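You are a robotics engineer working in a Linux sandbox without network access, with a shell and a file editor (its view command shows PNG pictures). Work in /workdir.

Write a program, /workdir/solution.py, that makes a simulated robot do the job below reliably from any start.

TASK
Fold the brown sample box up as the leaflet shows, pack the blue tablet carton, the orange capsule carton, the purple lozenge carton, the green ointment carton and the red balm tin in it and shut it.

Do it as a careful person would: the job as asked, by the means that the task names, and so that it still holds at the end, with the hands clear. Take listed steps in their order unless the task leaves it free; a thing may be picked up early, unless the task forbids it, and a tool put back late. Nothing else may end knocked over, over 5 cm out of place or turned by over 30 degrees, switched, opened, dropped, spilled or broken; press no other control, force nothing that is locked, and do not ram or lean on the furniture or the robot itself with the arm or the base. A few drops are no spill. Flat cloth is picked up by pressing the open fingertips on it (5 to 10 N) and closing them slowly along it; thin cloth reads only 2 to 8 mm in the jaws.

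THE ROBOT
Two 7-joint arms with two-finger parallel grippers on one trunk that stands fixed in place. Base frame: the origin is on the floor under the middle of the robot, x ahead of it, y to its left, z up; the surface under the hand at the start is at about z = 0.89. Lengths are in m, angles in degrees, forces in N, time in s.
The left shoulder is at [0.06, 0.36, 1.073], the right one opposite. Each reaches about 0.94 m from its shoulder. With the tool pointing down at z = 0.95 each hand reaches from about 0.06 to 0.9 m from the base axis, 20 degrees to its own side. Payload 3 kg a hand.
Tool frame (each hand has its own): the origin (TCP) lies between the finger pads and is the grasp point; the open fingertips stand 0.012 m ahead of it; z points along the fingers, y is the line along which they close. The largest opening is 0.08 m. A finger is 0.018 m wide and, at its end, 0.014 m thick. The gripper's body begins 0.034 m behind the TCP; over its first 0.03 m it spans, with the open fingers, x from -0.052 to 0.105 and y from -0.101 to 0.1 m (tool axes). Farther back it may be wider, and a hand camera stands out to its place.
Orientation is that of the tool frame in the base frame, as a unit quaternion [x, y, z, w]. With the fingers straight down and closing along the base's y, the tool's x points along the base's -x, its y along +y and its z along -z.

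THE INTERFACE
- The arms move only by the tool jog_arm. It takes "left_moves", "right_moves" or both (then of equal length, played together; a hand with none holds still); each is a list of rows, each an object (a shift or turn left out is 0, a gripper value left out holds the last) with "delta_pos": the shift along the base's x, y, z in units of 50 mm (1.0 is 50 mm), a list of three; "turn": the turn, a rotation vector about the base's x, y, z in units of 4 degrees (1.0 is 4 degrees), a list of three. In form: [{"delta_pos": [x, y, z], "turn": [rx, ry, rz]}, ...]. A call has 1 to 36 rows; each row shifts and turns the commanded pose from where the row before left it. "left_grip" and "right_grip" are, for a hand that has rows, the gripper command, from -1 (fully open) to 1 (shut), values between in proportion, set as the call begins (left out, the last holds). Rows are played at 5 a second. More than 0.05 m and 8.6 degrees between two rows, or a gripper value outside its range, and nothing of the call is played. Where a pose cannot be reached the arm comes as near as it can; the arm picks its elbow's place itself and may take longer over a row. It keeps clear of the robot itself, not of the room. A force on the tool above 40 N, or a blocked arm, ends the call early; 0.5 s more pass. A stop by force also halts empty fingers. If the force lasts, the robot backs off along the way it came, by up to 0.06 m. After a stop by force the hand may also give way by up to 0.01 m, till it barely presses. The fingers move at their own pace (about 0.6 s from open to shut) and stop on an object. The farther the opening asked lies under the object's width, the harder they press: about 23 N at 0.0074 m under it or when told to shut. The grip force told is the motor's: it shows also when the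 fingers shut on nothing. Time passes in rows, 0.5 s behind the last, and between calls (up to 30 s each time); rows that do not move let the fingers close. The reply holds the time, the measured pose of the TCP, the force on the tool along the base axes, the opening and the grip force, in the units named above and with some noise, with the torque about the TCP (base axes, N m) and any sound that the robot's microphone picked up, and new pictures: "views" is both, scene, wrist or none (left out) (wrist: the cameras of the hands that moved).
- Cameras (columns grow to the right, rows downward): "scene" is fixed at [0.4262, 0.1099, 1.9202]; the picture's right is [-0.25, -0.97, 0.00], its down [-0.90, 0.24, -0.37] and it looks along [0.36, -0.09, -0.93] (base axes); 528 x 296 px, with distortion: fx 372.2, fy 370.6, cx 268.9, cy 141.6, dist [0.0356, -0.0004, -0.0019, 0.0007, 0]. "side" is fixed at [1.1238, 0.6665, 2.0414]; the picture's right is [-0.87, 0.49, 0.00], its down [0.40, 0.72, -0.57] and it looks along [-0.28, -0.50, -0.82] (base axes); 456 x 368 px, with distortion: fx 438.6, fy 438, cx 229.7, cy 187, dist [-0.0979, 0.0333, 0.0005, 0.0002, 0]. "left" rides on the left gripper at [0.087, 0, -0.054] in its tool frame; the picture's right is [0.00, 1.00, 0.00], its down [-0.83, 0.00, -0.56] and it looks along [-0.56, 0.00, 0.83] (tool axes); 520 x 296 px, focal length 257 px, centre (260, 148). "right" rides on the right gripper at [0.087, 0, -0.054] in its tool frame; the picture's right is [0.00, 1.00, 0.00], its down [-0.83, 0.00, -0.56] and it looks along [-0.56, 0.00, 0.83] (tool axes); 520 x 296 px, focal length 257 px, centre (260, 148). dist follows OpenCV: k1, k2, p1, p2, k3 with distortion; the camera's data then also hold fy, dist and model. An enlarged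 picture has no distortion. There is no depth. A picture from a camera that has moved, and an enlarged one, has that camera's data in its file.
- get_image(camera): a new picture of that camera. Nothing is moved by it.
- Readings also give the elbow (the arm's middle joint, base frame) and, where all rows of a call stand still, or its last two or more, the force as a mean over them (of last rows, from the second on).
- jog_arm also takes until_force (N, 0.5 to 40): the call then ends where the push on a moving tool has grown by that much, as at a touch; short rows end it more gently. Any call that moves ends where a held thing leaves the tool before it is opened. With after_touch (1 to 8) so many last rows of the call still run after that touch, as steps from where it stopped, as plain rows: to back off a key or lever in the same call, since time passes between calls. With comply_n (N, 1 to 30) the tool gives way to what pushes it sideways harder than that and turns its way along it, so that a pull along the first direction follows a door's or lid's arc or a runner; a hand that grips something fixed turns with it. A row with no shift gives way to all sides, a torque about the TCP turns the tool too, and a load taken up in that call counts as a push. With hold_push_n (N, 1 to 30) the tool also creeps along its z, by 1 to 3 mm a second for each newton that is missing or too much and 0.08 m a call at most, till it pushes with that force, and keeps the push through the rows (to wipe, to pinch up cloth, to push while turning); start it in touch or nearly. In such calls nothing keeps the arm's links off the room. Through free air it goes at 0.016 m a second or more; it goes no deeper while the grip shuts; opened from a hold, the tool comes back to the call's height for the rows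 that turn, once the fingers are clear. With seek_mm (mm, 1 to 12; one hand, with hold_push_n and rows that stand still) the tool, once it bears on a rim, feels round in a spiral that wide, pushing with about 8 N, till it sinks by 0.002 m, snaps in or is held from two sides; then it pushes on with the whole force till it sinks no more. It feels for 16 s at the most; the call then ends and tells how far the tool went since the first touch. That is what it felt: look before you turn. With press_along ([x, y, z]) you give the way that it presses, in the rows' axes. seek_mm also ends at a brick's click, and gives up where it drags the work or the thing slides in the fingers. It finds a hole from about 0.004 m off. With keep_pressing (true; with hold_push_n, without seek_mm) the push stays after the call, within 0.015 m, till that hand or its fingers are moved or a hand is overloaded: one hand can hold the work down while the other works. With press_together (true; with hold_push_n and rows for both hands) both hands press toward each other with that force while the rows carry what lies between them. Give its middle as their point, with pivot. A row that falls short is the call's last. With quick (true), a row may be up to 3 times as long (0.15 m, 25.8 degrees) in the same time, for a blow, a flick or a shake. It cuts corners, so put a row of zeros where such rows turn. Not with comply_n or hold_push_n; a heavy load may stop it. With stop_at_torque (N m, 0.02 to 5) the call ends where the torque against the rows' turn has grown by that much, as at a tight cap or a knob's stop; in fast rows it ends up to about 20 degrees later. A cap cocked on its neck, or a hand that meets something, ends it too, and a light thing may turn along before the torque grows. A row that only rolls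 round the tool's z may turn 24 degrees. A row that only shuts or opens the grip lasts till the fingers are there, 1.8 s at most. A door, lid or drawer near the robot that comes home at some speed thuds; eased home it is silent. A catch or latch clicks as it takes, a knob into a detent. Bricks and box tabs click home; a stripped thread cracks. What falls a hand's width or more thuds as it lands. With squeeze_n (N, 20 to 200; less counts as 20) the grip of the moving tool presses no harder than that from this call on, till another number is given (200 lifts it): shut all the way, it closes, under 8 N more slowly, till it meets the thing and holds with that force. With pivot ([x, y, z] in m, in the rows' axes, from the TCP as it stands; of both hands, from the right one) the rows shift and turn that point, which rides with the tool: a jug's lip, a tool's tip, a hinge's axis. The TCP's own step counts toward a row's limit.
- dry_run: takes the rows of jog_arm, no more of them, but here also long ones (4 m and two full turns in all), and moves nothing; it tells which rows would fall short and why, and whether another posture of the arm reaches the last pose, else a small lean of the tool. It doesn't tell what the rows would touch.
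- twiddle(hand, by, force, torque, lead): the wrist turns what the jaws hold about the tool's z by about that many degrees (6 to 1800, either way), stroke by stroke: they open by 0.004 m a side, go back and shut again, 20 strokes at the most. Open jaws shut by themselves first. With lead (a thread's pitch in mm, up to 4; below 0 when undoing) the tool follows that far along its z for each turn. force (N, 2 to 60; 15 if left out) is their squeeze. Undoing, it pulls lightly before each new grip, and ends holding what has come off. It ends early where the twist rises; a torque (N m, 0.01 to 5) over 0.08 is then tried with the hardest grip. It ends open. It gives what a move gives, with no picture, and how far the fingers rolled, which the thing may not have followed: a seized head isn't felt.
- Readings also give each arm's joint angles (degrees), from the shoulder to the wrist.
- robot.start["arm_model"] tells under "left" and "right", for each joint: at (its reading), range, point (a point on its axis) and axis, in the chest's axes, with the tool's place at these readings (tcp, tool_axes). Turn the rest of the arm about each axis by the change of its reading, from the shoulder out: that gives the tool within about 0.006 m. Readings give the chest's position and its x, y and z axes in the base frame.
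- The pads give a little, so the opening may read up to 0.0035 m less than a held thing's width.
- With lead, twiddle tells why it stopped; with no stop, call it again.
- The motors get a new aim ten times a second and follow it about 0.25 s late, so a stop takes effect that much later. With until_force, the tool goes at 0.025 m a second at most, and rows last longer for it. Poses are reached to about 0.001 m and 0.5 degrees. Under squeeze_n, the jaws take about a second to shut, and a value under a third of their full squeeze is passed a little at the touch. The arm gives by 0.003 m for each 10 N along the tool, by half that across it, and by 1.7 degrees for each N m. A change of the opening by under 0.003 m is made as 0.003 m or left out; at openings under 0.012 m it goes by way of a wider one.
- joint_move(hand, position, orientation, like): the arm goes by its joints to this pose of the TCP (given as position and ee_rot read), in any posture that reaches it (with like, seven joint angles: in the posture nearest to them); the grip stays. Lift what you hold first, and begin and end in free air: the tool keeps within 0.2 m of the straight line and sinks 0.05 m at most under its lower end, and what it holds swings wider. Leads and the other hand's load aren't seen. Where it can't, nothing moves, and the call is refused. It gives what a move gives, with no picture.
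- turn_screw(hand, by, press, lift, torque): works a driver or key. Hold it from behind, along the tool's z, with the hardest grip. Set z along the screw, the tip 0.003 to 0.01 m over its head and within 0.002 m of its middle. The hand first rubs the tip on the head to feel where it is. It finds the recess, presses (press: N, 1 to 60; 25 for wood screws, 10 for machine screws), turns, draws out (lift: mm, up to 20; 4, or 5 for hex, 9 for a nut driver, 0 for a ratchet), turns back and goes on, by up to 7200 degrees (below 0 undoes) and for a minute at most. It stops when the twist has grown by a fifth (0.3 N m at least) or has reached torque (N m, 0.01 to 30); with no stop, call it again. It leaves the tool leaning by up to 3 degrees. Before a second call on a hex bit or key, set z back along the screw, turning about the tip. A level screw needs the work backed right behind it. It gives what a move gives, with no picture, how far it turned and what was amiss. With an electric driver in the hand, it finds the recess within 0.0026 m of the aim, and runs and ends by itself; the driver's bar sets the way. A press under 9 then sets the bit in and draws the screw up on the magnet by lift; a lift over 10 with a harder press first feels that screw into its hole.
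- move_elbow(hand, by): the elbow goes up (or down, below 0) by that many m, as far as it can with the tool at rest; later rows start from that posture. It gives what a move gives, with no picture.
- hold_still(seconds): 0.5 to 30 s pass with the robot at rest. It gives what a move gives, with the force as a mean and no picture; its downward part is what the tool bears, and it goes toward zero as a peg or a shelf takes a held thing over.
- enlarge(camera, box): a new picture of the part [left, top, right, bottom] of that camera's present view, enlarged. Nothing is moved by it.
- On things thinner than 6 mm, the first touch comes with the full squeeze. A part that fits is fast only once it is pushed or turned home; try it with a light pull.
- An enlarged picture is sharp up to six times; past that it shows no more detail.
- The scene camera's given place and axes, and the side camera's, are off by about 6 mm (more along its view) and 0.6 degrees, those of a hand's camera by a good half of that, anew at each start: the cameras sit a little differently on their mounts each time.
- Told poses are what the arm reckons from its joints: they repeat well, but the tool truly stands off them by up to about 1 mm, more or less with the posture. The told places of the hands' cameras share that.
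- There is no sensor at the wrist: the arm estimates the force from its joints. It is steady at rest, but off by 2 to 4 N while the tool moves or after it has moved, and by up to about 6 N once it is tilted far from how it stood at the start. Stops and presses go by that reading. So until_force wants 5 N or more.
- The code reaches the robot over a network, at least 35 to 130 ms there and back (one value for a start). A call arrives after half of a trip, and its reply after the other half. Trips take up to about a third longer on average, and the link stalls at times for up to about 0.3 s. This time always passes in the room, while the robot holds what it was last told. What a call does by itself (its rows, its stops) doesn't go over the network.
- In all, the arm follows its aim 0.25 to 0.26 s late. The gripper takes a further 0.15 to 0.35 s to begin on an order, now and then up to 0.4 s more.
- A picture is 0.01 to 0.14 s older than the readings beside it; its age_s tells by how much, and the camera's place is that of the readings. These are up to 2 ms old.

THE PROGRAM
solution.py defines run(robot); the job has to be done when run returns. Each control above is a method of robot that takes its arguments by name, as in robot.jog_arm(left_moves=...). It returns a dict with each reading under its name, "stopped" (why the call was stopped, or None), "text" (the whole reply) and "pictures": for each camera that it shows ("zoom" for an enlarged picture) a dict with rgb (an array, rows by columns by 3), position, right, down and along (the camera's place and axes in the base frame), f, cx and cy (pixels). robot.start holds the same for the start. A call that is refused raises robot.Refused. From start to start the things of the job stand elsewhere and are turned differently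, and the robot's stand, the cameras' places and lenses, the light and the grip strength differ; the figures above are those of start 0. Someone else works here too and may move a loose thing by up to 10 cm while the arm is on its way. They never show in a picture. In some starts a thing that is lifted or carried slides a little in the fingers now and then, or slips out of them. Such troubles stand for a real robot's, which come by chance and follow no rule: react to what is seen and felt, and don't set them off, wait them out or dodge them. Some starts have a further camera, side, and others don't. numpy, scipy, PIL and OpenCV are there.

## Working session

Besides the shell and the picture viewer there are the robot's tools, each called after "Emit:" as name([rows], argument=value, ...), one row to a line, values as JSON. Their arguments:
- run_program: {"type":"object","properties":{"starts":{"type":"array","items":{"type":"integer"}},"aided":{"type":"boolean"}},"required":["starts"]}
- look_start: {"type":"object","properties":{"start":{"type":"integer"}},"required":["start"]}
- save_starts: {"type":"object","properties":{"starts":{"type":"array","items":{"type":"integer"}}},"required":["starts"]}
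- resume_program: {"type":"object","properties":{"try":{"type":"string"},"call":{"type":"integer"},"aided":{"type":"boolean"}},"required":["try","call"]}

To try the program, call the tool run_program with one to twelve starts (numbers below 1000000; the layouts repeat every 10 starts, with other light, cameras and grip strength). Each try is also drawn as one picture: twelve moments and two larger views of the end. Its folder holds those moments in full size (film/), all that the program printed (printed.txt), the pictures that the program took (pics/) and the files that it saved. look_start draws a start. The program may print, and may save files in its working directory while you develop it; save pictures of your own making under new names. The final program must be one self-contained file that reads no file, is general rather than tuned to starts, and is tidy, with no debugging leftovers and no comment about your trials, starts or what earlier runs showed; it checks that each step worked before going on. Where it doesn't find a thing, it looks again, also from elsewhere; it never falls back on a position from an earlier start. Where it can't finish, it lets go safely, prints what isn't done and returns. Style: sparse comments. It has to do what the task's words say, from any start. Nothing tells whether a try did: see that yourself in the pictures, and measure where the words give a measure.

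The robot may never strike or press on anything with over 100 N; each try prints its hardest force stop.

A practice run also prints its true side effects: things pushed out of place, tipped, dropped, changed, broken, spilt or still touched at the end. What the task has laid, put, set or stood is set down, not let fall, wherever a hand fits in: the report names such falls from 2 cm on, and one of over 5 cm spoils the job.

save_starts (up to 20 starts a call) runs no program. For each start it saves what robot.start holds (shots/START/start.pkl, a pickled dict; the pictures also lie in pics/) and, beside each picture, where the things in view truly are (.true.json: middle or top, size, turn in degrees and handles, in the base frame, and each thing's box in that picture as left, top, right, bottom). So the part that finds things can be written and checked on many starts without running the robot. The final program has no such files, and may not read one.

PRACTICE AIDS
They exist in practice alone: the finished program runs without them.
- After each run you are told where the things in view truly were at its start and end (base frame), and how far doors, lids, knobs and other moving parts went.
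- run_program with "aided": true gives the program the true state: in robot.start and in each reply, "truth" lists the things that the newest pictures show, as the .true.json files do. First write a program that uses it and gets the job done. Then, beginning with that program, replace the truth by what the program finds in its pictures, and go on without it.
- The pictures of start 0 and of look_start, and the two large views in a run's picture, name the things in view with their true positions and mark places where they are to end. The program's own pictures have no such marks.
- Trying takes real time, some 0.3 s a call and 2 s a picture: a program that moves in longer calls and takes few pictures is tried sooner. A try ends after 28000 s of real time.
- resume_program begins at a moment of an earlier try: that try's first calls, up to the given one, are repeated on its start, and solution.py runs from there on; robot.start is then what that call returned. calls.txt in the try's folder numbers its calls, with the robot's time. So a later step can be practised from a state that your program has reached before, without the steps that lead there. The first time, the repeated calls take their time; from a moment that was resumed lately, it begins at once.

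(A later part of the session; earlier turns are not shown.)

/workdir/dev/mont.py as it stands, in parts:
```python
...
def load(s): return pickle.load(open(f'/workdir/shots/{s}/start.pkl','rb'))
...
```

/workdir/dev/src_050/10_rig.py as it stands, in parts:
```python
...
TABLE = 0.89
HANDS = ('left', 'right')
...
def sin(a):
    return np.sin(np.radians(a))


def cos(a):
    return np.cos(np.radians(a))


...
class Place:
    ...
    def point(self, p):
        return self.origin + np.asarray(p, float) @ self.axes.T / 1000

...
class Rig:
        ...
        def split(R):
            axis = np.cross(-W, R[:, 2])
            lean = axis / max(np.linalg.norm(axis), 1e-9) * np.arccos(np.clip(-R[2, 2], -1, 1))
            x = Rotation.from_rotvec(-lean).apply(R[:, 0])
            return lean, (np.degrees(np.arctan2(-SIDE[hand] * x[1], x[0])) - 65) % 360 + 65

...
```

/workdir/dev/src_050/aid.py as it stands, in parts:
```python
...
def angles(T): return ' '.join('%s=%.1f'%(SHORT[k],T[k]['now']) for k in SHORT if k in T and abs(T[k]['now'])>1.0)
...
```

View /workdir/view/s1.png

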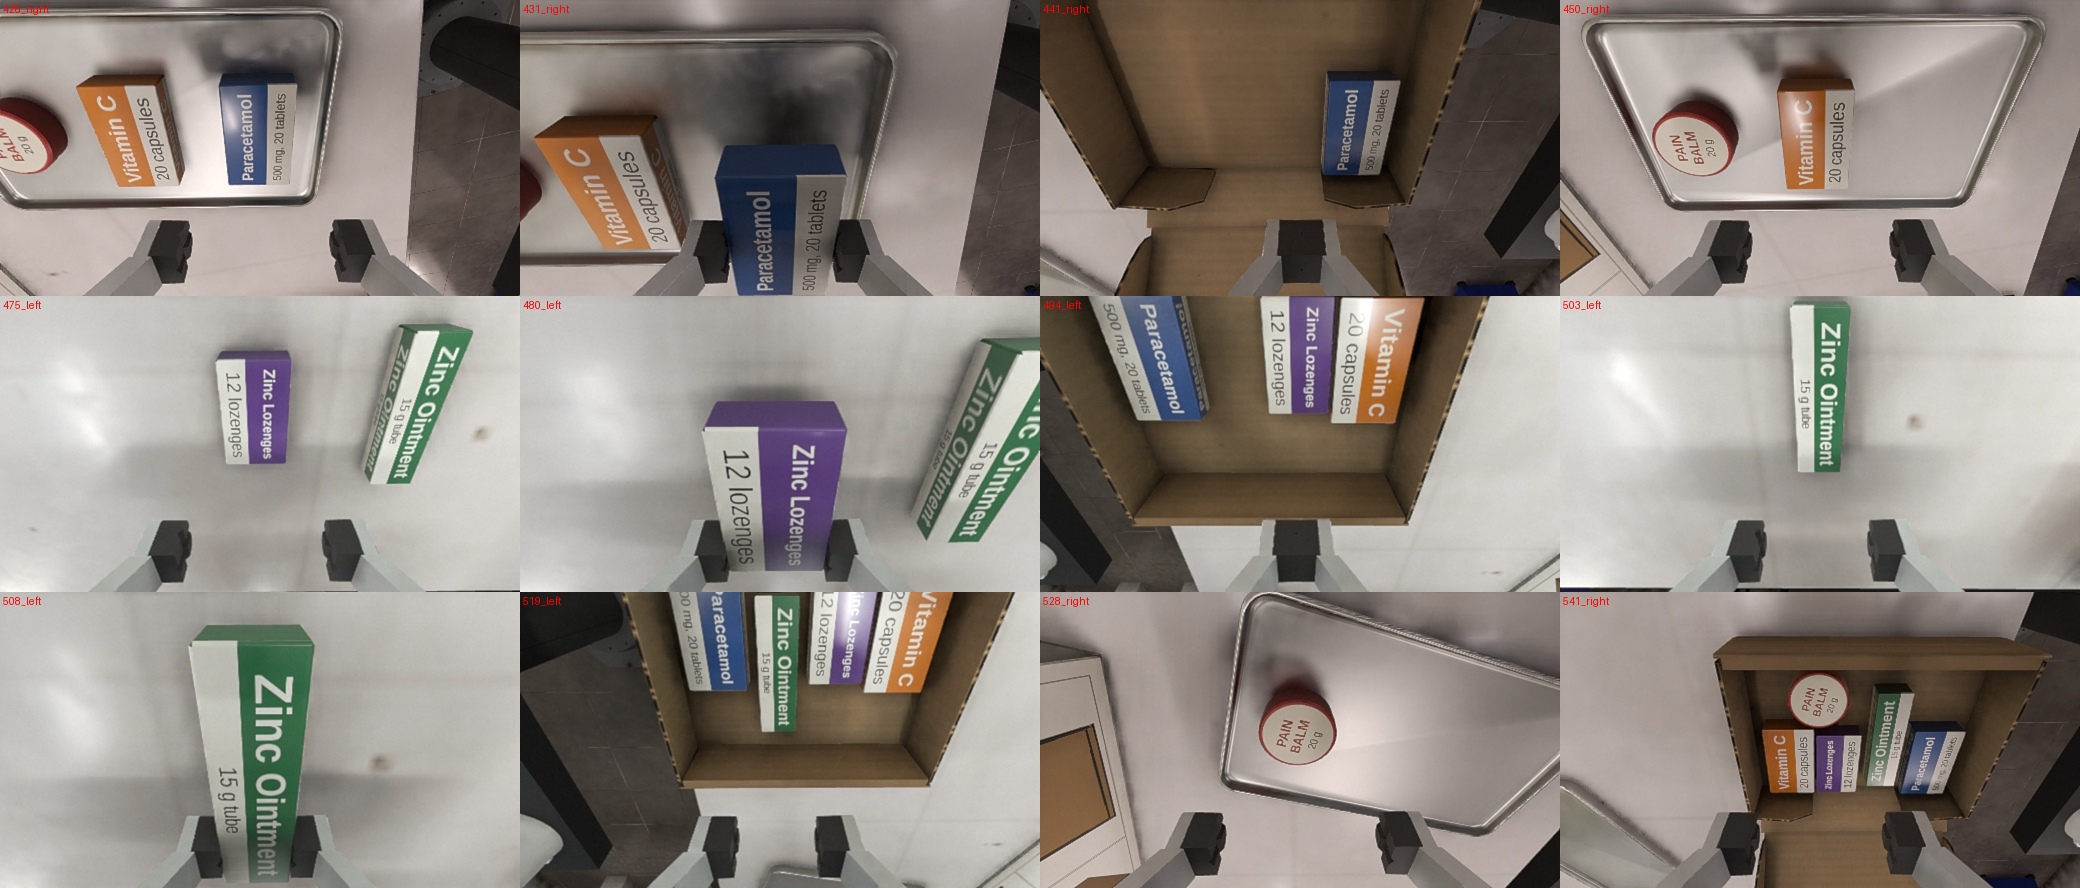

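View /workdir/view/s.png

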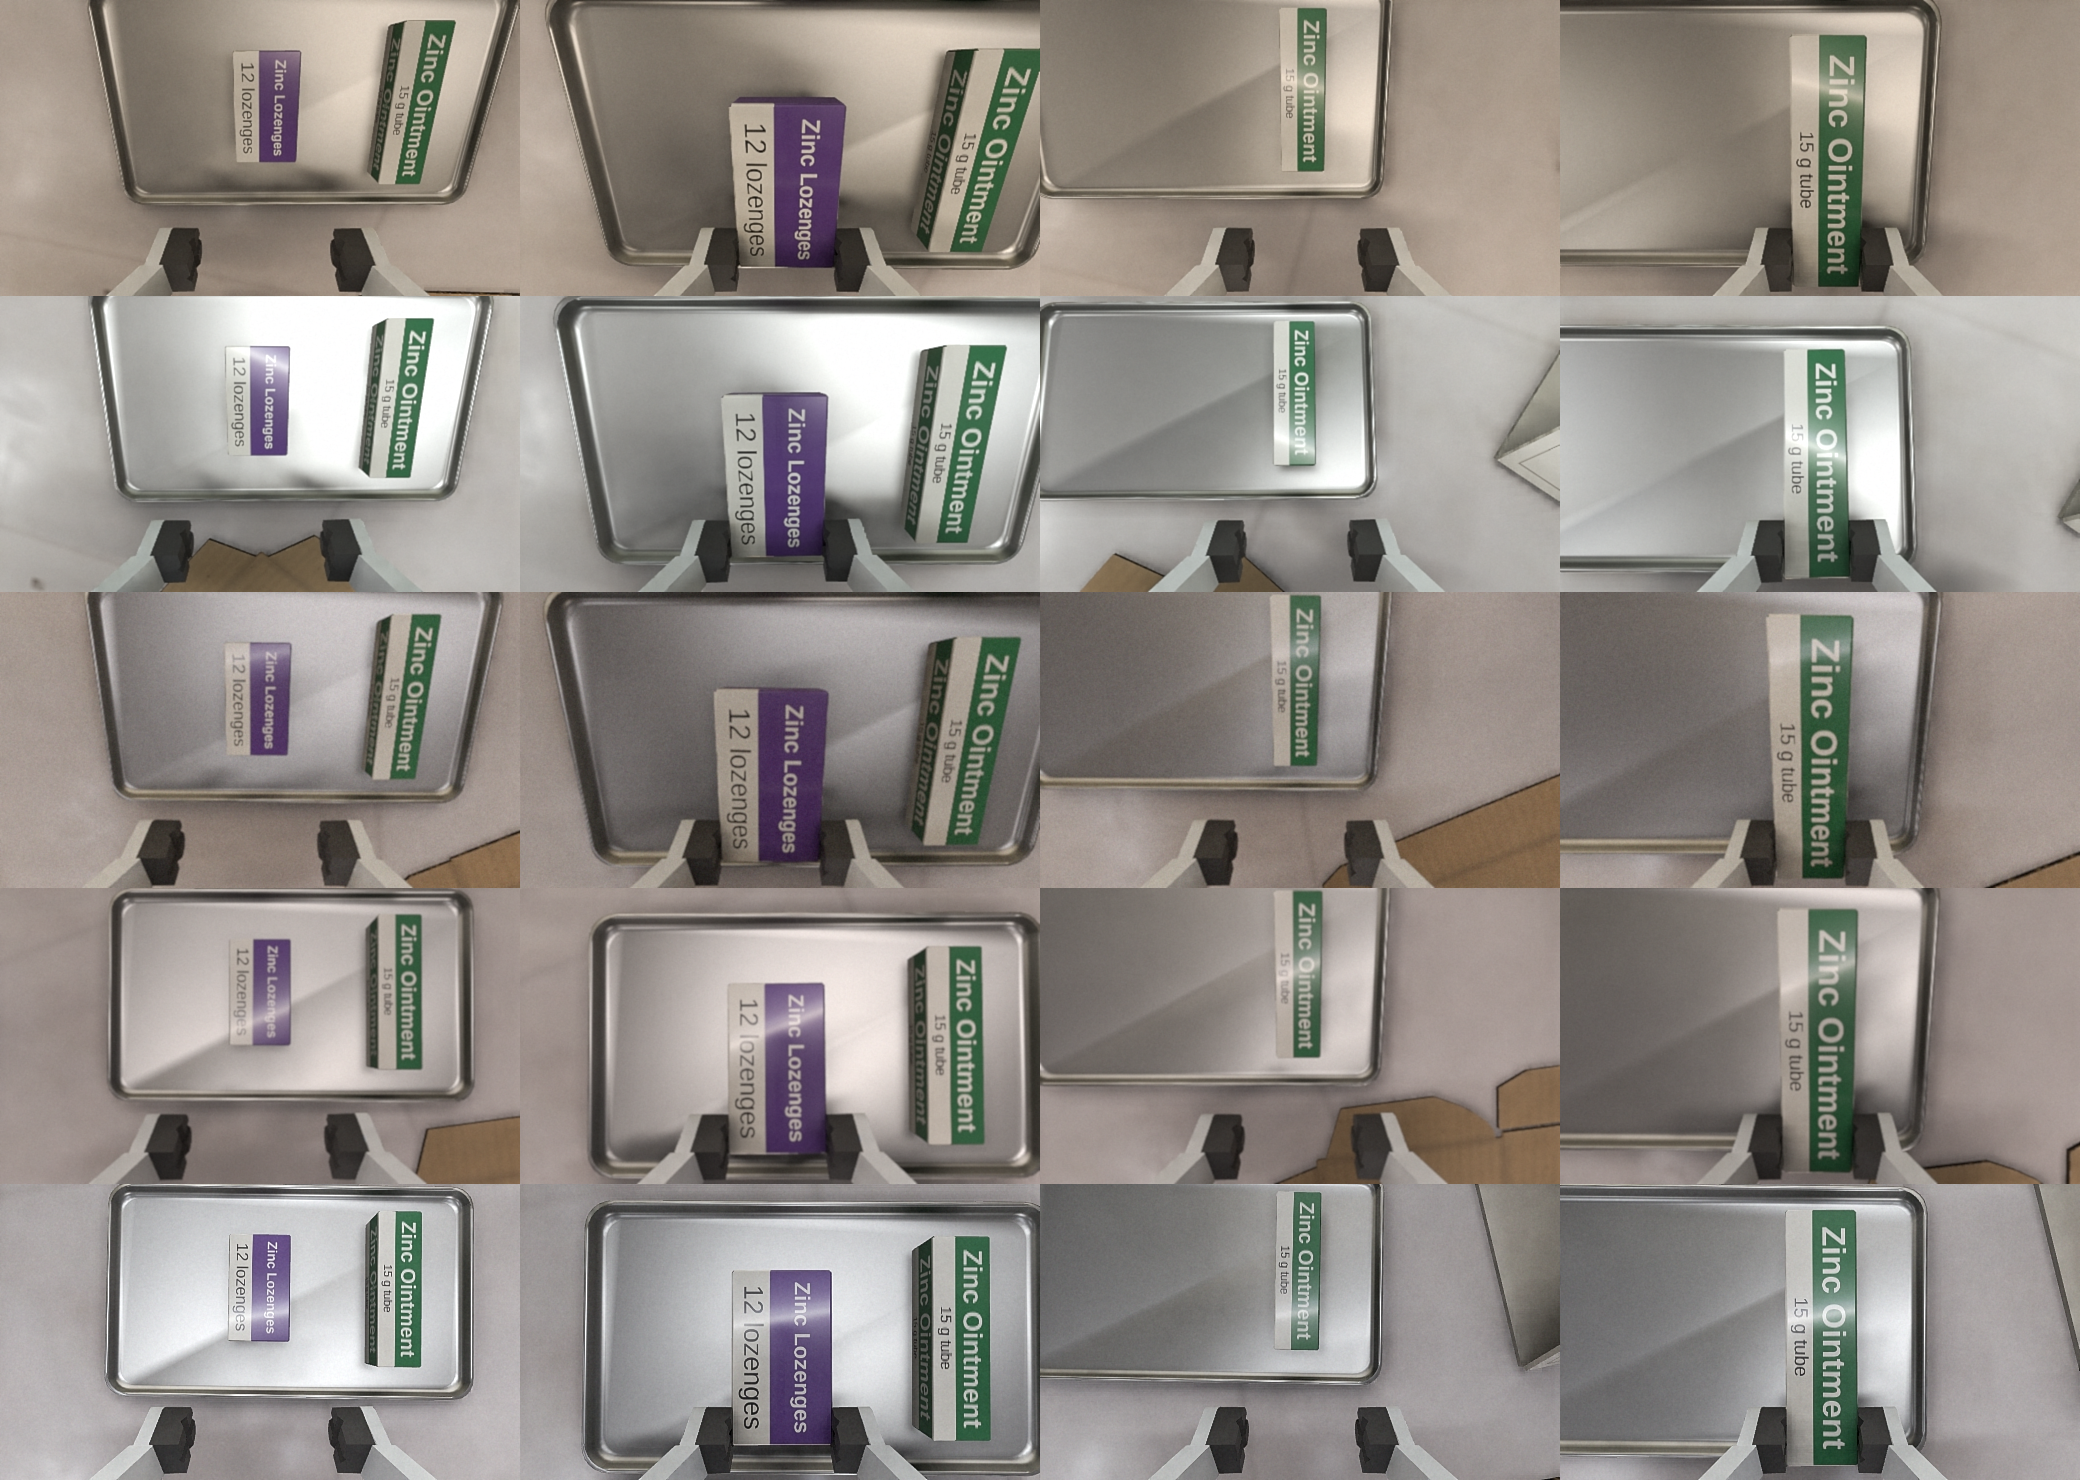

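```bash
cd /workdir; cat > /tmp/a.py <<'E'
import pickle,numpy as np,json
np.set_printoptions(suppress=True,precision=2,linewidth=200)
for s in range(20):
    d=pickle.load(open(f'shots/{s}/start.pkl','rb'))
    print(s,{c:(p['rgb'].shape[:2],round(p['f']),p.get('model'),'dist' in p) for c,p in d['pictures'].items() if c!='right'},np.array(d['left_position']),np.array(d['right_position']),np.array(d['chest position']))
print(d['pictures']['scene'].keys(), d['pictures']['left'].keys())
E
python3 /tmp/a.py | cut -c1-230; python3 - <<'E'
from PIL import Image
M=Image.new('RGB',(528*4,296*5))
for k,s in enumerate(range(10,20)):
    for i,c in enumerate(('left','right')): M.paste(Image.open(f'/workdir/shots/{s}/pics/000_{c}.png'),((k%2*2+i)*528,k//2*296))
M.resize((1584,1110)).save('/workdir/view/s.png')
E
```

```text
0 {'scene': ((296, 528), 372, 'radial', True), 'left': ((296, 520), 257, None, False), 'side': ((368, 456), 439, 'radial', True)} [0.54 0.23 1.21] [ 0.62 -0.3   1.17] [0.   0.   1.07]
1 {'scene': ((296, 528), 340, 'radial', True), 'left': ((296, 520), 257, None, False), 'side': ((368, 456), 355, 'radial', True)} [0.62 0.15 1.13] [ 0.54 -0.31  1.12] [-0.   -0.    1.07]
2 {'scene': ((296, 528), 338, 'radial', True), 'left': ((296, 520), 257, None, False), 'side': ((368, 456), 304, 'radial', True)} [0.62 0.15 1.13] [ 0.54 -0.34  1.14] [0.   0.   1.07]
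3 {'scene': ((296, 528), 334, 'radial', True), 'left': ((296, 520), 257, None, False), 'side': ((368, 456), 449, 'radial', True)} [0.61 0.19 1.15] [ 0.48 -0.25  1.23] [-0.    0.    1.07]
4 {'scene': ((296, 528), 339, 'radial', True), 'left': ((296, 520), 257, None, False), 'side': ((368, 456), 320, 'radial', True)} [0.5  0.14 1.19] [ 0.6 -0.3  1.2] [-0.    0.    1.07]
5 {'scene': ((296, 528), 412, 'radial', True), 'left': ((296, 520), 257, None, False), 'side': ((368, 456), 449, 'radial', True)} [0.39 0.62 1.15] [ 0.51 -0.29  1.22] [-0.   -0.    1.07]
6 {'scene': ((296, 528), 284, 'radial', True), 'left': ((296, 520), 257, None, False), 'side': ((368, 456), 365, 'radial', True)} [0.64 0.21 1.13] [ 0.49 -0.29  1.21] [ 0.   -0.    1.07]
7 {'scene': ((296, 528), 304, 'radial', True), 'left': ((296, 520), 257, None, False), 'side': ((368, 456), 449, 'radial', True)} [0.66 0.18 1.19] [ 0.56 -0.3   1.15] [-0.   -0.    1.07]
8 {'scene': ((296, 528), 316, 'radial', True), 'left': ((296, 520), 257, None, False), 'side': ((368, 456), 359, 'radial', True)} [0.56 0.2  1.15] [ 0.51 -0.27  1.17] [-0.    0.    1.07]
9 {'scene': ((296, 528), 326, 'radial', True), 'left': ((296, 520), 257, None, False), 'side': ((368, 456), 449, 'radial', True)} [0.53 0.19 1.15] [ 0.6  -0.25  1.16] [-0.   -0.    1.07]
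10 {'scene': ((296, 528), 301, 'radial', True), 'left': ((296, 520), 257, None, False), 'side': ((368, 456), 448, 'radial', True)} [0.62 0.19 1.15] [ 0.49 -0.29  1.23] [-0.    0.    1.07]
11 {'scene': ((296, 528), 341, 'radial', True), 'left': ((296, 520), 257, None, False), 'side': ((368, 456), 449, 'radial', True)} [0.54 0.2  1.22] [ 0.53 -0.23  1.17] [0.   0.   1.07]
12 {'scene': ((296, 528), 408, 'radial', True), 'left': ((296, 520), 257, None, False), 'side': ((368, 456), 449, 'radial', True)} [0.39 0.61 1.14] [ 0.52 -0.28  1.15] [ 0.   -0.    1.07]
13 {'scene': ((296, 528), 261, 'radial', True), 'left': ((296, 520), 257, None, False), 'side': ((368, 456), 292, 'radial', True)} [0.63 0.26 1.18] [ 0.44 -0.29  1.2 ] [ 0.   -0.    1.07]
14 {'scene': ((296, 528), 365, 'radial', True), 'left': ((296, 520), 257, None, False), 'side': ((368, 456), 449, 'radial', True)} [0.52 0.11 1.21] [ 0.63 -0.27  1.2 ] [ 0.   -0.    1.07]
15 {'scene': ((296, 528), 266, 'radial', True), 'left': ((296, 520), 257, None, False), 'side': ((368, 456), 333, 'radial', True)} [0.66 0.18 1.17] [ 0.46 -0.25  1.18] [0.   0.   1.07]
16 {'scene': ((296, 528), 372, 'radial', True), 'left': ((296, 520), 257, None, False), 'side': ((368, 456), 358, 'radial', True)} [0.55 0.22 1.22] [ 0.55 -0.26  1.14] [ 0.   -0.    1.07]
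17 {'scene': ((296, 528), 319, 'radial', True), 'left': ((296, 520), 257, None, False), 'side': ((368, 456), 342, 'radial', True)} [0.56 0.18 1.19] [ 0.45 -0.3   1.22] [ 0.   -0.    1.07]
18 {'scene': ((296, 528), 241, 'radial', True), 'left': ((296, 520), 257, None, False), 'side': ((368, 456), 449, 'radial', True)} [0.62 0.2  1.23] [ 0.6  -0.28  1.18] [-0.    0.    1.07]
19 {'scene': ((296, 528), 349, 'radial', True), 'left': ((296, 520), 257, None, False), 'side': ((368, 456), 449, 'radial', True)} [0.54 0.14 1.16] [ 0.43 -0.28  1.18] [ 0.   -0.    1.07]
dict_keys(['position', 'right', 'down', 'along', 'f', 'cx', 'cy', 'fy', 'dist', 'model', 'age_s', 'rgb']) dict_keys(['position', 'right', 'down', 'along', 'f', 'cx', 'cy', 'age_s', 'rgb'])
```

View /workdir/view/s.png

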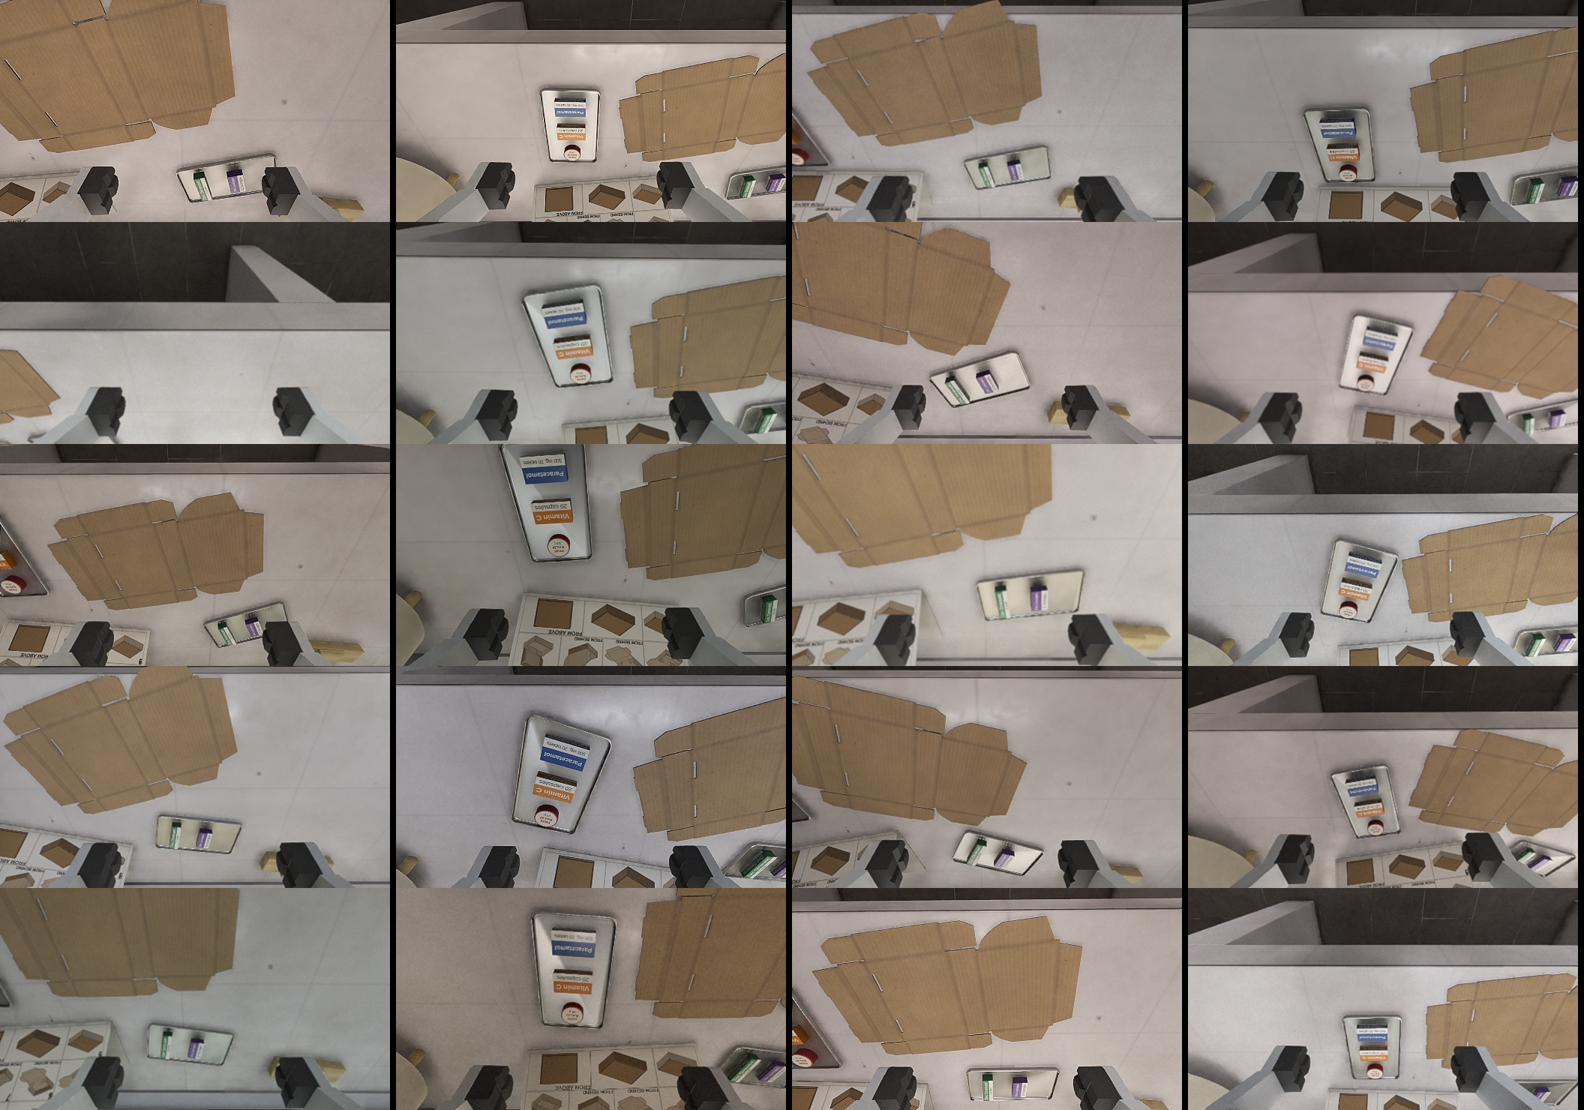

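```bash
cd /workdir; cat > /tmp/a.py <<'E'
import pickle,numpy as np,json,cv2,glob
def white(rgb):
    px=rgb[::4,::4].reshape(-1,3).astype(float); s=px.sum(1)
    px=px[(np.ptp(px,axis=1)<0.085*s)&(s>200)&(px.max(1)<250)]
    w=np.median(px/px.sum(1,keepdims=True),0)*3; return w
print(list(json.load(open('shots/0/pics/000_left.true.json'))[1].keys()) if isinstance(json.load(open('shots/0/pics/000_left.true.json')),list) else 0)
out={}
for s in range(20):
  for c in('left','right','scene'):
    rgb=cv2.imread(f'shots/{s}/pics/000_{c}.png')[:,:,::-1]; w=white(rgb)
    hsv=cv2.cvtColor(cv2.GaussianBlur((rgb/w/255).astype(np.float32),(0,0),0.7),cv2.COLOR_RGB2HSV)
    for t in json.load(open(f'shots/{s}/pics/000_{c}.true.json')):
        n=t['name']
        if 'carton' in n or 'tin' in n or n=='brown sample box lid':
            l,tp,r,b=[int(max(0,x)) for x in t['box']]; p=hsv[tp:b,l:r].reshape(-1,3)
            if len(p)<60: continue
            k=p[(p[:,2]>0.2)]; 
            if len(k)<30: continue
            k=k[k[:,1]>=np.percentile(k[:,1],85 if 'lid' not in n else 30)]
            out.setdefault((n,c=='scene'),[]).append([(np.median((k[:,0]+30)%360)-30),np.median(k[:,1]),np.median(k[:,2])])
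for k,v in sorted(out.items()): v=np.array(v); print(k,len(v),'\n  ',np.percentile(v,[0,10,50,90,100],axis=0).T.round(2).tolist())
E
python3 /tmp/a.py
```

```text
0Traceback (most recent call last):
  File "/tmp/a.py", line 13, in <module>
    n=t['name']
      ~^^^^^^^^
TypeError: string indices must be integers, not 'str'
```

```bash
cd /workdir; head -c 700 shots/0/pics/000_left.true.json; sed -i "s/for t in json.load(open(f'shots\/{s}\/pics\/000_{c}.true.json')):/for t in json.load(open(f'shots\/{s}\/pics\/000_{c}.true.json'))['things']:/" /tmp/a.py; python3 /tmp/a.py
```

```text
{"time_s": 0.0, "things": [{"name": "brown sample box", "centre": [0.694, -0.035, 0.891], "size": [0.193, 0.148, 0.003], "yaw": 12.0, "tilt": 0, "foot_top_z": [0.89, 0.893], "box": [33, 83, 171, 192]}, {"name": "blue tablet carton", "centre": [0.653, -0.338, 0.903], "size": [0.072, 0.042, 0.019], "yaw": -91.0, "tilt": 0, "foot_top_z": [0.894, 0.913]}, {"name": "brown sample box inside", "top": [0.693, -0.034, 0.893], "size": [0.166, 0.111], "yaw": 12.0}, {"name": "orange capsule carton", "centre": [0.728, -0.34, 0.903], "size": [0.072, 0.042, 0.019], "yaw": -91.0, "tilt": 0, "foot_top_z": [0.894, 0.913]}, {"name": "purple lozenge carton", "centre": [0.944, 0.301, 0.903], "size": [0.066, 0.030Traceback (most recent call last):
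  File "/tmp/a.py", line 15, in <module>
    l,tp,r,b=[int(max(0,x)) for x in t['box']]; p=hsv[tp:b,l:r].reshape(-1,3)
                                     ~^^^^^^^
KeyError: 'box'
```

```bash
cd /workdir; sed -i "s/if 'carton' in n or 'tin' in n or n=='brown sample box lid':/if 'box' in t and ('carton' in n or 'tin' in n or n=='brown sample box lid'):/" /tmp/a.py; python3 /tmp/a.py
```

```text
0
('blue tablet carton', False) 20 
   [[218.94, 219.38, 220.56, 221.73, 222.31], [0.28, 0.34, 0.44, 0.56, 0.61], [0.33, 0.36, 0.46, 0.58, 0.61]]
('blue tablet carton', True) 18 
   [[218.18, 218.68, 219.41, 220.45, 222.49], [0.12, 0.32, 0.47, 0.52, 0.56], [0.33, 0.39, 0.42, 0.56, 0.86]]
('brown sample box lid', False) 32 
   [[33.58, 33.87, 34.62, 35.44, 35.65], [0.32, 0.33, 0.34, 0.35, 0.36], [0.38, 0.42, 0.5, 0.6, 0.62]]
('brown sample box lid', True) 18 
   [[30.8, 33.64, 34.18, 34.9, 35.16], [0.32, 0.33, 0.35, 0.35, 0.42], [0.41, 0.48, 0.53, 0.57, 0.58]]
('green ointment carton', False) 37 
   [[118.26, 124.0, 134.84, 138.59, 139.36], [0.12, 0.16, 0.24, 0.3, 0.41], [0.22, 0.25, 0.35, 0.54, 0.58]]
('green ointment carton', True) 20 
   [[98.78, 137.26, 139.71, 142.62, 155.61], [0.15, 0.18, 0.27, 0.29, 0.31], [0.36, 0.37, 0.43, 0.55, 0.57]]
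('orange capsule carton', False) 23 
   [[24.55, 24.95, 26.94, 28.66, 29.65], [0.33, 0.43, 0.54, 0.78, 0.81], [0.3, 0.35, 0.59, 0.72, 0.74]]
('orange capsule carton', True) 20 
   [[19.92, 25.39, 28.05, 29.12, 29.5], [0.11, 0.39, 0.57, 0.63, 0.69], [0.47, 0.55, 0.61, 0.68, 0.85]]
('purple lozenge carton', False) 33 
   [[259.51, 262.25, 263.85, 266.45, 268.95], [0.14, 0.23, 0.33, 0.42, 0.47], [0.22, 0.24, 0.3, 0.5, 0.57]]
('purple lozenge carton', True) 20 
   [[259.23, 261.53, 263.78, 266.05, 284.46], [0.26, 0.28, 0.36, 0.39, 0.4], [0.39, 0.42, 0.48, 0.52, 0.54]]
('red balm tin', False) 25 
   [[2.4, 2.75, 4.14, 7.4, 9.64], [0.23, 0.33, 0.51, 0.71, 0.72], [0.24, 0.25, 0.28, 0.33, 0.36]]
('red balm tin', True) 20 
   [[4.55, 5.38, 11.06, 17.22, 20.27], [0.13, 0.15, 0.2, 0.37, 0.48], [0.25, 0.29, 0.47, 0.62, 0.71]]
```

```bash
cd /workdir; cat > src/20_sight.py <<'E'


# ------------------------------------------------------------------ pictures

# Middle hue, its tolerance and the least saturation.
COLOURS = {'brown': (35, 19, 0.14), 'blue': (220, 20, 0.10), 'orange': (26, 9, 0.36),
           'purple': (265, 22, 0.09), 'green': (138, 35, 0.08), 'red': (3, 13, 0.22)}


def solid(mask):
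    mask = cv2.morphologyEx(mask.astype(np.uint8), cv2.MORPH_CLOSE, cv2.getStructuringElement(cv2.MORPH_ELLIPSE, (9, 9)))
    return cv2.drawContours(mask, cv2.findContours(mask, cv2.RETR_EXTERNAL, cv2.CHAIN_APPROX_SIMPLE)[0], -1, 1, -1)


def edge_distance(mask):
    """Pixels to the mask's edge, below 0 inside."""
    return cv2.distanceTransform(1 - mask, cv2.DIST_L2, 5) - cv2.distanceTransform(mask, cv2.DIST_L2, 5) + mask - 0.5


def read(image, pixels, outside=0):
    return ndimage.map_coordinates(image, pixels.T[::-1], order=1, cval=outside, output=float)


def prism(outline, low, high, first=0):
    """Corners and faces (top, bottom, then the sides) of an upright prism."""
    outline = np.array(outline, float)
    if cv2.contourArea(outline.astype(np.float32), True) < 0:
        outline = outline[::-1]
    n = len(outline)
    corners = np.array([[*p, w] for w in (high, low) for p in outline])
    faces = [range(n), range(2 * n - 1, n - 1, -1)] + [(i, i + n, (i + 1) % n + n, (i + 1) % n) for i in range(n)]
    return corners, [np.array(face) + first for face in faces]


class Camera:
    """A hand's camera, with its white balance and the error of its mount (mm and degrees)."""

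    def __init__(self):
        self.white = None
        self.error = np.zeros(6)

    def balanced(self, rgb):
        if self.white is None:
            pixels = rgb[::3, ::3].reshape(-1, 3) + 1.0
            pixels = pixels[pixels.sum(1) > 0.5 * np.percentile(pixels.sum(1), 90)]
            tint = pixels / pixels.mean(1, keepdims=True)
            warmth = tint[:, 0] - tint[:, 2]
            self.white = np.median(tint[warmth < np.percentile(warmth, 10) + 0.1], 0)
        return (rgb / self.white / 255).astype(np.float32)


class View:
    """A picture from a hand's camera, at twice its size."""

    def __init__(self, camera, picture, opening):
        self.camera = camera
        self.position = np.array(picture['position'])
        self.axes = np.column_stack([picture[k] for k in ('right', 'down', 'along')])
        self.f, self.centre = 2 * picture['f'], 2 * np.array([picture['cx'], picture['cy']]) - 0.5
        rgb = cv2.GaussianBlur(cv2.resize(camera.balanced(picture['rgb']), None, fx=2, fy=2), (0, 0), 1.2)
        self.hue, saturation, value = cv2.split(cv2.cvtColor(rgb, cv2.COLOR_RGB2HSV))
        self.saturation = saturation * value / (value + 0.15)
        rows, columns = np.indices(value.shape)
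        self.valid = np.zeros(value.shape, np.uint8)
        self.valid[6:-6, 6:-6] = ((rows < 420) | (abs(columns - self.centre[0]) < 2.3 * opening - 28))[6:-6, 6:-6]

    def mask(self, colour):
        hue, tolerance, least = COLOURS[colour]
        return solid((abs((self.hue - hue + 180) % 360 - 180) < tolerance) & (self.saturation > least))

    def frame(self, error=None):
        error = self.camera.error if error is None else error
        return self.position + self.axes @ error[:3] / 1000, self.axes @ Rotation.from_rotvec(error[3:], degrees=True).as_matrix()

    def project(self, points, error=None):
        position, axes = self.frame(error)
        d = (points - position) @ axes
        return self.centre + self.f * d[:, :2] / np.maximum(d[:, 2:], 0.01)

    def on_plane(self, pixels, height):
        position, axes = self.frame()
        rays = np.column_stack([(pixels - self.centre) / self.f, np.ones(len(pixels))]) @ axes.T
        return position + rays * (TABLE + height / 1000 - position[2]) / np.minimum(rays[:, 2:], -0.05)


def facing(faces, pixels):
    return [face for face in faces if cv2.contourArea(pixels[face].astype(np.float32), True) < 0]


def draw(faces, pixels, shape):
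    mask = np.zeros(shape, np.uint8)
    for face in facing(faces, pixels):
        cv2.fillPoly(mask, [np.round(pixels[face] * 8).astype(np.int32)], 1, shift=3)
    return solid(mask)


def outline(faces, pixels, view):
    """Points on the model's silhouette, as weights of its corners, and how far off its edge each is."""
    edges = np.array(sorted({tuple(sorted(edge)) for face in facing(faces, pixels) for edge in zip(face, np.roll(face, 1))}))
    counts = np.minimum(np.linalg.norm(pixels[edges[:, 0]] - pixels[edges[:, 1]], axis=1) // 8, 150).astype(int)
    a, b = np.repeat(edges, counts, 0).T
    f = np.concatenate([(np.arange(n) + 0.5) / n for n in counts])
    points = pixels[a] + (pixels[b] - pixels[a]) * f[:, None]
    depth = read(edge_distance(draw(faces, pixels, view.valid.shape)), points)
    keep = np.flatnonzero((depth > -2) & (read(view.valid, points) > 0.99))
    weights = np.zeros((len(keep), len(pixels)))
    weights[range(len(keep)), a[keep]] = 1 - f[keep]
    weights[range(len(keep)), b[keep]] = f[keep]
    return weights, depth[keep]


def fit(views, colour, faces, project, guess, spread, scales=(24, 16, 10, 6, 4, 3, 2, 2)):
    """Lay a model's silhouette on the edge of that colour. Gives its parameters and the misses in pixels."""
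    distances = [edge_distance(view.mask(colour)) for view in views]
    guess, spread = np.append(guess, 0.0), np.append(spread, 1.0)
    free, p = np.flatnonzero(spread), guess.copy()

    def misses(q):
        return np.concatenate([read(distance, weights @ pixels, 99) - depth - q[-1] for distance, pixels, (weights, depth)
                               in zip(distances, project(q[:-1]), outlines)])

    for scale in scales:
        outlines = [outline(faces, pixels, view) for view, pixels in zip(views, project(p[:-1]))]
        for _ in range(2):
            miss = misses(p)
            steps = np.diag(spread)[free] * 0.02
            slope = np.array([misses(p + step) - miss for step in steps]) / 0.02
            weight = 0.25 / (1 + (miss / scale) ** 2) ** 2 * (abs(slope).max(0, initial=0) < 1000)
            p[free] -= spread[free] * np.linalg.solve((slope * weight) @ slope.T + np.eye(len(free)),
                                                      (slope * weight) @ miss + (p - guess)[free] / spread[free])
    return p[:-1], misses(p)


def agreement(miss):
    return np.sum(abs(miss) < 3) / max(len(miss), 20)


# ------------------------------------------------------------------ the box

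HALF_U, HALF_V, WALL = 96.5, 74.0, 47.0


def blank():
    """Each panel's parent, its outward direction and distance to its hinge, and its outline when flat."""
    def mirrored(*half):
        return list(half) + [(-u, v) for u, v in half[::-1]]

    panels = {'base': (None, V, 0, mirrored((96.5, -74), (96.5, 74))),
              'front': ('base', -V, 74, mirrored((96.5, -74), (96.5, -121))),
              'top': ('front', -V, 121, mirrored((96.5, -121), (96.5, -128))),
              'inner': ('top', -V, 128, mirrored((92, -128), (92, -174), (68, -174), (66, -177), (34, -177), (32, -174))),
              'back': ('base', V, 74, mirrored((96.5, 74), (96.5, 121))),
              'lid': ('back', V, 121, mirrored((92, 121), (92, 259))),
              'flap': ('lid', V, 259, mirrored((87, 259), (72, 299)))}
    for s, name in ((-1, 'near'), (1, 'far')):
        panels[name + ' side'] = 'base', s * U, 96.5, [(s * u, v) for u, v in ((96.5, -72), (143.5, -72), (143.5, 72), (96.5, 72))]
        wing = (92, 125), (104, 129), (115, 139), (125, 154), (132, 170), (132, 235), (92, 252)
        panels[name + ' wing'] = 'lid', s * U, 92, [(s * u, v) for u, v in wing]
        for e, end in ((-1, 'front'), (1, 'back')):
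            ear = (99, 70.5), (141.5, 70.5), (141.5, 104), (133, 123), (99, 123)
            panels[f'{name} {end} ear'] = name + ' side', e * V, 70.5, [(s * u, e * v) for u, v in ear]
    return panels


class Box(Place):
    """Where the box lies and how far each panel is folded."""

    PANELS = blank()
    FLAT, FACES = {}, []
    for name, panel in PANELS.items():
        FLAT[name], faces = prism(panel[3], 0, 3, sum(map(len, FLAT.values())))
        FACES += faces

    def __init__(self, x, y, yaw, angles=()):
        super().__init__(x, y, yaw)
        self.angles = {**dict.fromkeys(self.PANELS, 0.0), **dict(angles)}

    def at(self, place):
        return Box(*place.origin[:2], place.yaw, self.angles)

    def corners(self):
        frames = {None: (np.eye(3), np.zeros(3))}
        for name, (parent, out, distance, _) in self.PANELS.items():
            R, shift = frames[parent]
            tilt = np.outer(W, out) - np.outer(out, W)
            Q = np.eye(3) + sin(self.angles[name]) * tilt + (1 - cos(self.angles[name])) * tilt @ tilt
            hinge = distance * out + 1.5 * W
            frames[name] = R @ Q, shift + R @ (hinge - Q @ hinge)
        return self.point(np.vstack([flat @ frames[name][0].T + frames[name][1] for name, flat in self.FLAT.items()]))

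    def searched(self, views, reach=0.14):
        """The best match on a coarse map of the table, within reach of this place."""
        cell, half, n = 0.005, 66, 66 + int(reach / 0.005)
        grid = np.array([(x, y, 0) for y in range(-n, n + 1) for x in range(-n, n + 1)]) * cell + self.origin
        maps = [read((2.0 * view.mask('brown') - 1) * view.valid, view.project(grid)).reshape(2 * n + 1, -1).astype(np.float32)
                for view in views]
        found = []
        for yaw in self.yaw + np.arange(-44, 45, 4):
            corners, score = Box(*self.origin[:2], yaw, self.angles).corners(), 0
            for view, seen in zip(views, maps):
                shadow = (view.on_plane(view.project(corners), 0) - self.origin)[:, :2] / cell + half
                stencil = np.zeros((2 * half + 1,) * 2, np.float32)
                for face in self.FACES:
                    cv2.fillPoly(stencil, [np.round(shadow[face]).astype(np.int32)], 1)
                score = score + cv2.matchTemplate(seen, stencil, cv2.TM_CCORR)
            _, best, _, where = cv2.minMaxLoc(score)
            found.append((best, *(self.origin[:2] + (np.array(where) - n + half) * cell), yaw))
        return Box(*max(found)[1:], self.angles)

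    def fitted(self, views, hinges=(), cameras=()):
        """The place, those hinges and those cameras' errors, refined. Also gives the share of the edge that agrees."""
        def unpack(p):
            return Box(*p[:3], {**self.angles, **dict(zip(hinges, p[3:]))}), dict(zip(cameras, p[3 + len(hinges):].reshape(-1, 6)))

        def project(p):
            box, errors = unpack(p)
            corners = box.corners()
            return [view.project(corners, errors.get(view.camera)) for view in views]

        p, miss = fit(views, 'brown', self.FACES, project,
                      [*self.origin[:2], self.yaw, *(self.angles[name] for name in hinges)] + [0] * 6 * len(cameras),
                      [0.02, 0.02, 5] + [4] * len(hinges) + [3, 3, 3, 0.4, 0.4, 0.4] * len(cameras))
        box, errors = unpack(p)
        for camera, error in errors.items():
            camera.error = error
        return box, agreement(miss)

    def scanned(self, views, hinge):
        """With that hinge at the angle that explains the pictures best, or left as it is if they don't tell."""
        masks = [view.mask('brown') for view in views]

        def wrong(box):
            corners = box.corners()
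            return sum(np.count_nonzero((draw(self.FACES, view.project(corners), mask.shape) ^ mask) & view.valid)
                       for view, mask in zip(views, masks))

        others = [Box(*self.origin[:2], self.yaw, {**self.angles, hinge: angle}) for angle in range(0, 121, 8)]
        return min([self] + others, key=lambda box: wrong(box) + 150 * (box is not self))
E
sed -i '/^HALF_U, HALF_V, WALL/d' src/50_fold.py
cat > dev/pv.py <<'E'
import sys,glob,json,pickle,time,os
os.chdir('/workdir')
exec(''.join(open(f).read() for f in sorted(glob.glob('src/[1-4]*.py'))))
np.set_printoptions(suppress=True,precision=2,linewidth=200)
def pic(path):
    c=json.load(open(path[:-4]+'.json')); c['rgb']=cv2.imread(path)[:,:,::-1].copy(); return c
def load(cams,path,gap=80):
    p=pic(path); v=View(cams['left' if 'left' in os.path.basename(path) else 'right'],p,gap); v.rgb=p['rgb']; return v
def overlay(view,corners,faces,colour='brown'):
    im=cv2.resize(view.rgb,None,fx=2,fy=2)[:,:,::-1].copy()
    for m,c in((view.mask(colour),(255,255,0)),(draw(faces,view.project(corners),view.valid.shape),(0,0,255))):
        cv2.drawContours(im,cv2.findContours(m,cv2.RETR_LIST,cv2.CHAIN_APPROX_NONE)[0],-1,c,1)
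    return im
def sheet(ims,cols,scale=1,out='view/s.png'):
    ims=list(ims)+[ims[0]*0]*(-len(ims)%cols)
    cv2.imwrite(out,cv2.resize(np.vstack([np.hstack(ims[i:i+cols]) for i in range(0,len(ims),cols)]),None,fx=scale,fy=scale,interpolation=cv2.INTER_AREA))
TRUE=dict(zip(range(10),[(0.694,-0.0354,11.8),(0.668,0.0109,13.3),(0.689,-0.0203,11.5),(0.645,-0.0076,-18.6),(0.7141,-0.0261,10.5),(0.671,-0.0216,11.5),(0.6781,0.0043,17.8),(0.67,-0.0394,-13.3),(0.654,-0.016,1.4),(0.676,0.0048,7.1)]))
def err(b,t): return np.array([(b.origin[0]-t[0])*1000,(b.origin[1]-t[1])*1000,b.yaw-t[2]])
E
cat > /tmp/a.py <<'E'
exec(open('/workdir/dev/pv.py').read())
ims=[]
for s in range(10,20):
    fs=sorted(glob.glob(f'runs/038_start{s}/pics/*_left.png')+glob.glob(f'runs/038_start{s}/pics/*_right.png'))
    if s==12: print([(os.path.basename(f),pic(f)['position'],pic(f)['along']) for f in fs])
    cams={h:Camera() for h in HANDS}
    fs=[f for f in fs if int(os.path.basename(f)[:3]) in (5,6,9,10)]
    Vs=[load(cams,f) for f in fs]; t=time.time()
    b=Box(0.68,0,0).searched(Vs[:2],0.2); t1=time.time()
    b0,q0=b.fitted(Vs); t2=time.time(); b1,q=b0.fitted(Vs,cameras=list(cams.values())); t3=time.time()
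    print(s,err(b,TRUE[s%10]),err(b0,TRUE[s%10]),'%.2f'%q0,err(b1,TRUE[s%10]),'%.2f'%q,cams['left'].error,cams['right'].error,'%.2f %.2f %.2f'%(t1-t,t2-t1,t3-t2))
    if s in(13,18): ims+=[overlay(v,b1.corners(),Box.FACES) for v in Vs]
sheet(ims[:4],2)
E
python3 /tmp/a.py
```

```text
10 [1.  0.4 0.2] [-0.48 -0.46  0.22] 0.57 [0.79 1.66 0.24] 0.82 [ 0.94  2.18 -5.13  0.58  0.44 -0.05] [ 1.37  2.83 -0.65  0.15  0.3   0.13] 0.15 0.39 0.50
11 [-3.   4.1 -1.3] [-0.44  2.02 -0.38] 0.51 [-1.17  1.91 -0.48] 0.83 [-6.5   0.71  5.35  0.12  0.43  0.24] [ 4.34 -0.93  0.09 -0.13 -0.23  0.21] 0.14 0.41 0.50
[('000_left.png', [0.3087, 0.6139, 1.191], [0.562, -0.0019, -0.8272]), ('000_right.png', [0.433, -0.2817, 1.2057], [0.5619, -0.0008, -0.8272]), ('002_left.png', [0.3087, 0.6139, 1.1909], [0.5621, -0.0022, -0.8271]), ('003_right.png', [0.4331, -0.2818, 1.2057], [0.562, -0.0006, -0.8271]), ('005_left.png', [0.6899, 0.3788, 1.1442], [-0.0003, -0.5621, -0.827]), ('006_right.png', [0.6901, -0.2938, 1.143], [0.0006, 0.5639, -0.8259]), ('009_left.png', [0.604, 0.2113, 1.1151], [0.5632, -0.0002, -0.8263]), ('010_right.png', [0.6036, -0.1271, 1.1134], [0.5601, 0.0019, -0.8284]), ('015_left.png', [0.6905, 0.3013, 1.2213], [-0.0023, -0.4047, -0.9145]), ('016_right.png', [0.6907, -0.2174, 1.2221], [-0.0039, 0.4023, -0.9155])]
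12 [1.  0.3 0.5] [-0.67 -0.11 -0.45] 0.63 [ 0.75  1.34 -0.05] 0.83 [-0.38  3.45 -2.55  0.48  0.06 -0.08] [-1.53  1.42  4.01 -0.23  0.1  -0.29] 0.13 0.39 0.49
13 [ 0.  -2.4 -1.4] [ 0.74 -0.99 -0.39] 0.47 [-0.89  0.61 -0.07] 0.83 [ -4.78   1.13 -10.88   0.25  -0.27   0.16] [ 2.83 -0.48  3.82 -0.28 -0.13  0.02] 0.13 0.39 0.48
14 [ 0.9 -3.9  1.5] [ 3.06 -3.25  0.48] 0.50 [-0.08  1.14 -0.07] 0.87 [ 1.24 -0.47 -2.95  0.52  0.31  0.36] [ 2.57  3.51  5.49 -0.03  0.13  0.65] 0.13 0.36 0.47
15 [4.  6.6 0.5] [-0.12  5.13  0.33] 0.60 [-0.58  1.54 -0.3 ] 0.86 [-4.67  2.72 -0.37  0.08  0.23  0.39] [ 0.98 -2.16 -9.09  0.04 -0.12  0.63] 0.12 0.37 0.43
16 [1.9 0.7 2.2] [3.29 1.68 0.57] 0.45 [ 1.45  0.75 -0.25] 0.84 [-4.22  1.49  0.45  0.66  0.35  0.16] [-2.07 -3.53  3.71  0.54  0.13  0.01] 0.10 0.29 0.38
17 [ 5.  -0.6  1.3] [-0.61 -0.24 -0.17] 0.54 [0.28 1.62 0.35] 0.79 [ 1.72 -1.66  0.54  0.55 -0.06 -0.08] [-2.82 -0.19  0.91 -0.36  0.25  0.2 ] 0.10 0.30 0.38
18 [-4.   1.  -1.4] [ 1.65  2.67 -0.13] 0.44 [-0.34  1.69  0.04] 0.89 [ 0.04  0.25 -0.86 -0.09 -0.48 -0.11] [-1.79 -0.41 11.48  0.15 -0.36 -0.11] 0.11 0.29 0.36
19 [ 4.  -4.8  0.9] [ 3.55  1.02 -1.78] 0.29 [ 1.7   1.48 -0.23] 0.84 [-1.72 -1.82  3.61  0.58 -0.47  0.31] [ 0.41  2.99 -1.8  -0.26 -0.12  0.02] 0.10 0.29 0.37
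```

```bash
cd /workdir; cat > /tmp/a.py <<'E'
exec(open('/workdir/dev/pv.py').read())
res=0.3; Vv,Uu=np.meshgrid(np.arange(310,-190,-res),np.arange(155,-155,-res)); acc=0; wt=0
for s in range(10,20):
    fs=sorted(glob.glob(f'runs/038_start{s}/pics/*_left.png')+glob.glob(f'runs/038_start{s}/pics/*_right.png'))[4:]
    cams={h:Camera() for h in HANDS}
    Vs=[load(cams,f) for f in fs]
    b=Box(0.68,0,0).searched(Vs[2:4],0.2); b,q=b.fitted(Vs); b,q=b.fitted(Vs,cameras=list(cams.values())); print(s,len(fs),err(b,TRUE[s%10]),q)
    for v in Vs:
        P=b.point(np.stack([Uu,Vv,Uu*0+2],-1).reshape(-1,3)); px=v.project(P).astype(np.float32).reshape(*Uu.shape,2)
        w=cv2.remap(v.valid.astype(np.float32),px[...,0],px[...,1],1)*(0.2/np.linalg.norm(P-v.position,axis=1).reshape(Uu.shape))**6*(P[:,0].reshape(Uu.shape)>0.53)
        im=cv2.remap(v.camera.balanced(v.rgb),(px[...,0]-.5)/2,(px[...,1]-.5)/2,cv2.INTER_CUBIC)
        acc=acc+im*w[...,None]; wt=wt+w
im=np.clip(acc/(wt[...,None]+1e-9)*330,0,255).astype(np.uint8)[:,:,::-1].copy(); cv2.imwrite('view/mean.png',im)
for n,p in Box.PANELS.items(): cv2.polylines(im,[np.array([((310-v)/res*8,(155-u)/res*8) for u,v in p[3]]).astype(np.int32)],True,(0,0,255),1,shift=3)
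cv2.imwrite('view/s.png',im)
E
python3 /tmp/a.py
```

```text
10 6 [0.24 2.27 0.42] 0.8351409978308026
11 6 [-1.53  1.23 -0.41] 0.8180851063829787
12 6 [0.52 1.17 0.09] 0.8263157894736842
13 6 [-1.28  0.62 -0.22] 0.8150753768844221
14 6 [-0.89  1.04  0.07] 0.853551912568306
15 6 [-1.11  1.71 -0.16] 0.8544102019128587
16 6 [ 1.4   1.16 -0.16] 0.8202368137782562
17 6 [0.78 1.94 0.04] 0.8158765159867696
18 8 [-0.37  1.39 -0.03] 0.8433333333333334
19 6 [ 1.22  2.43 -0.16] 0.8213891951488423
```

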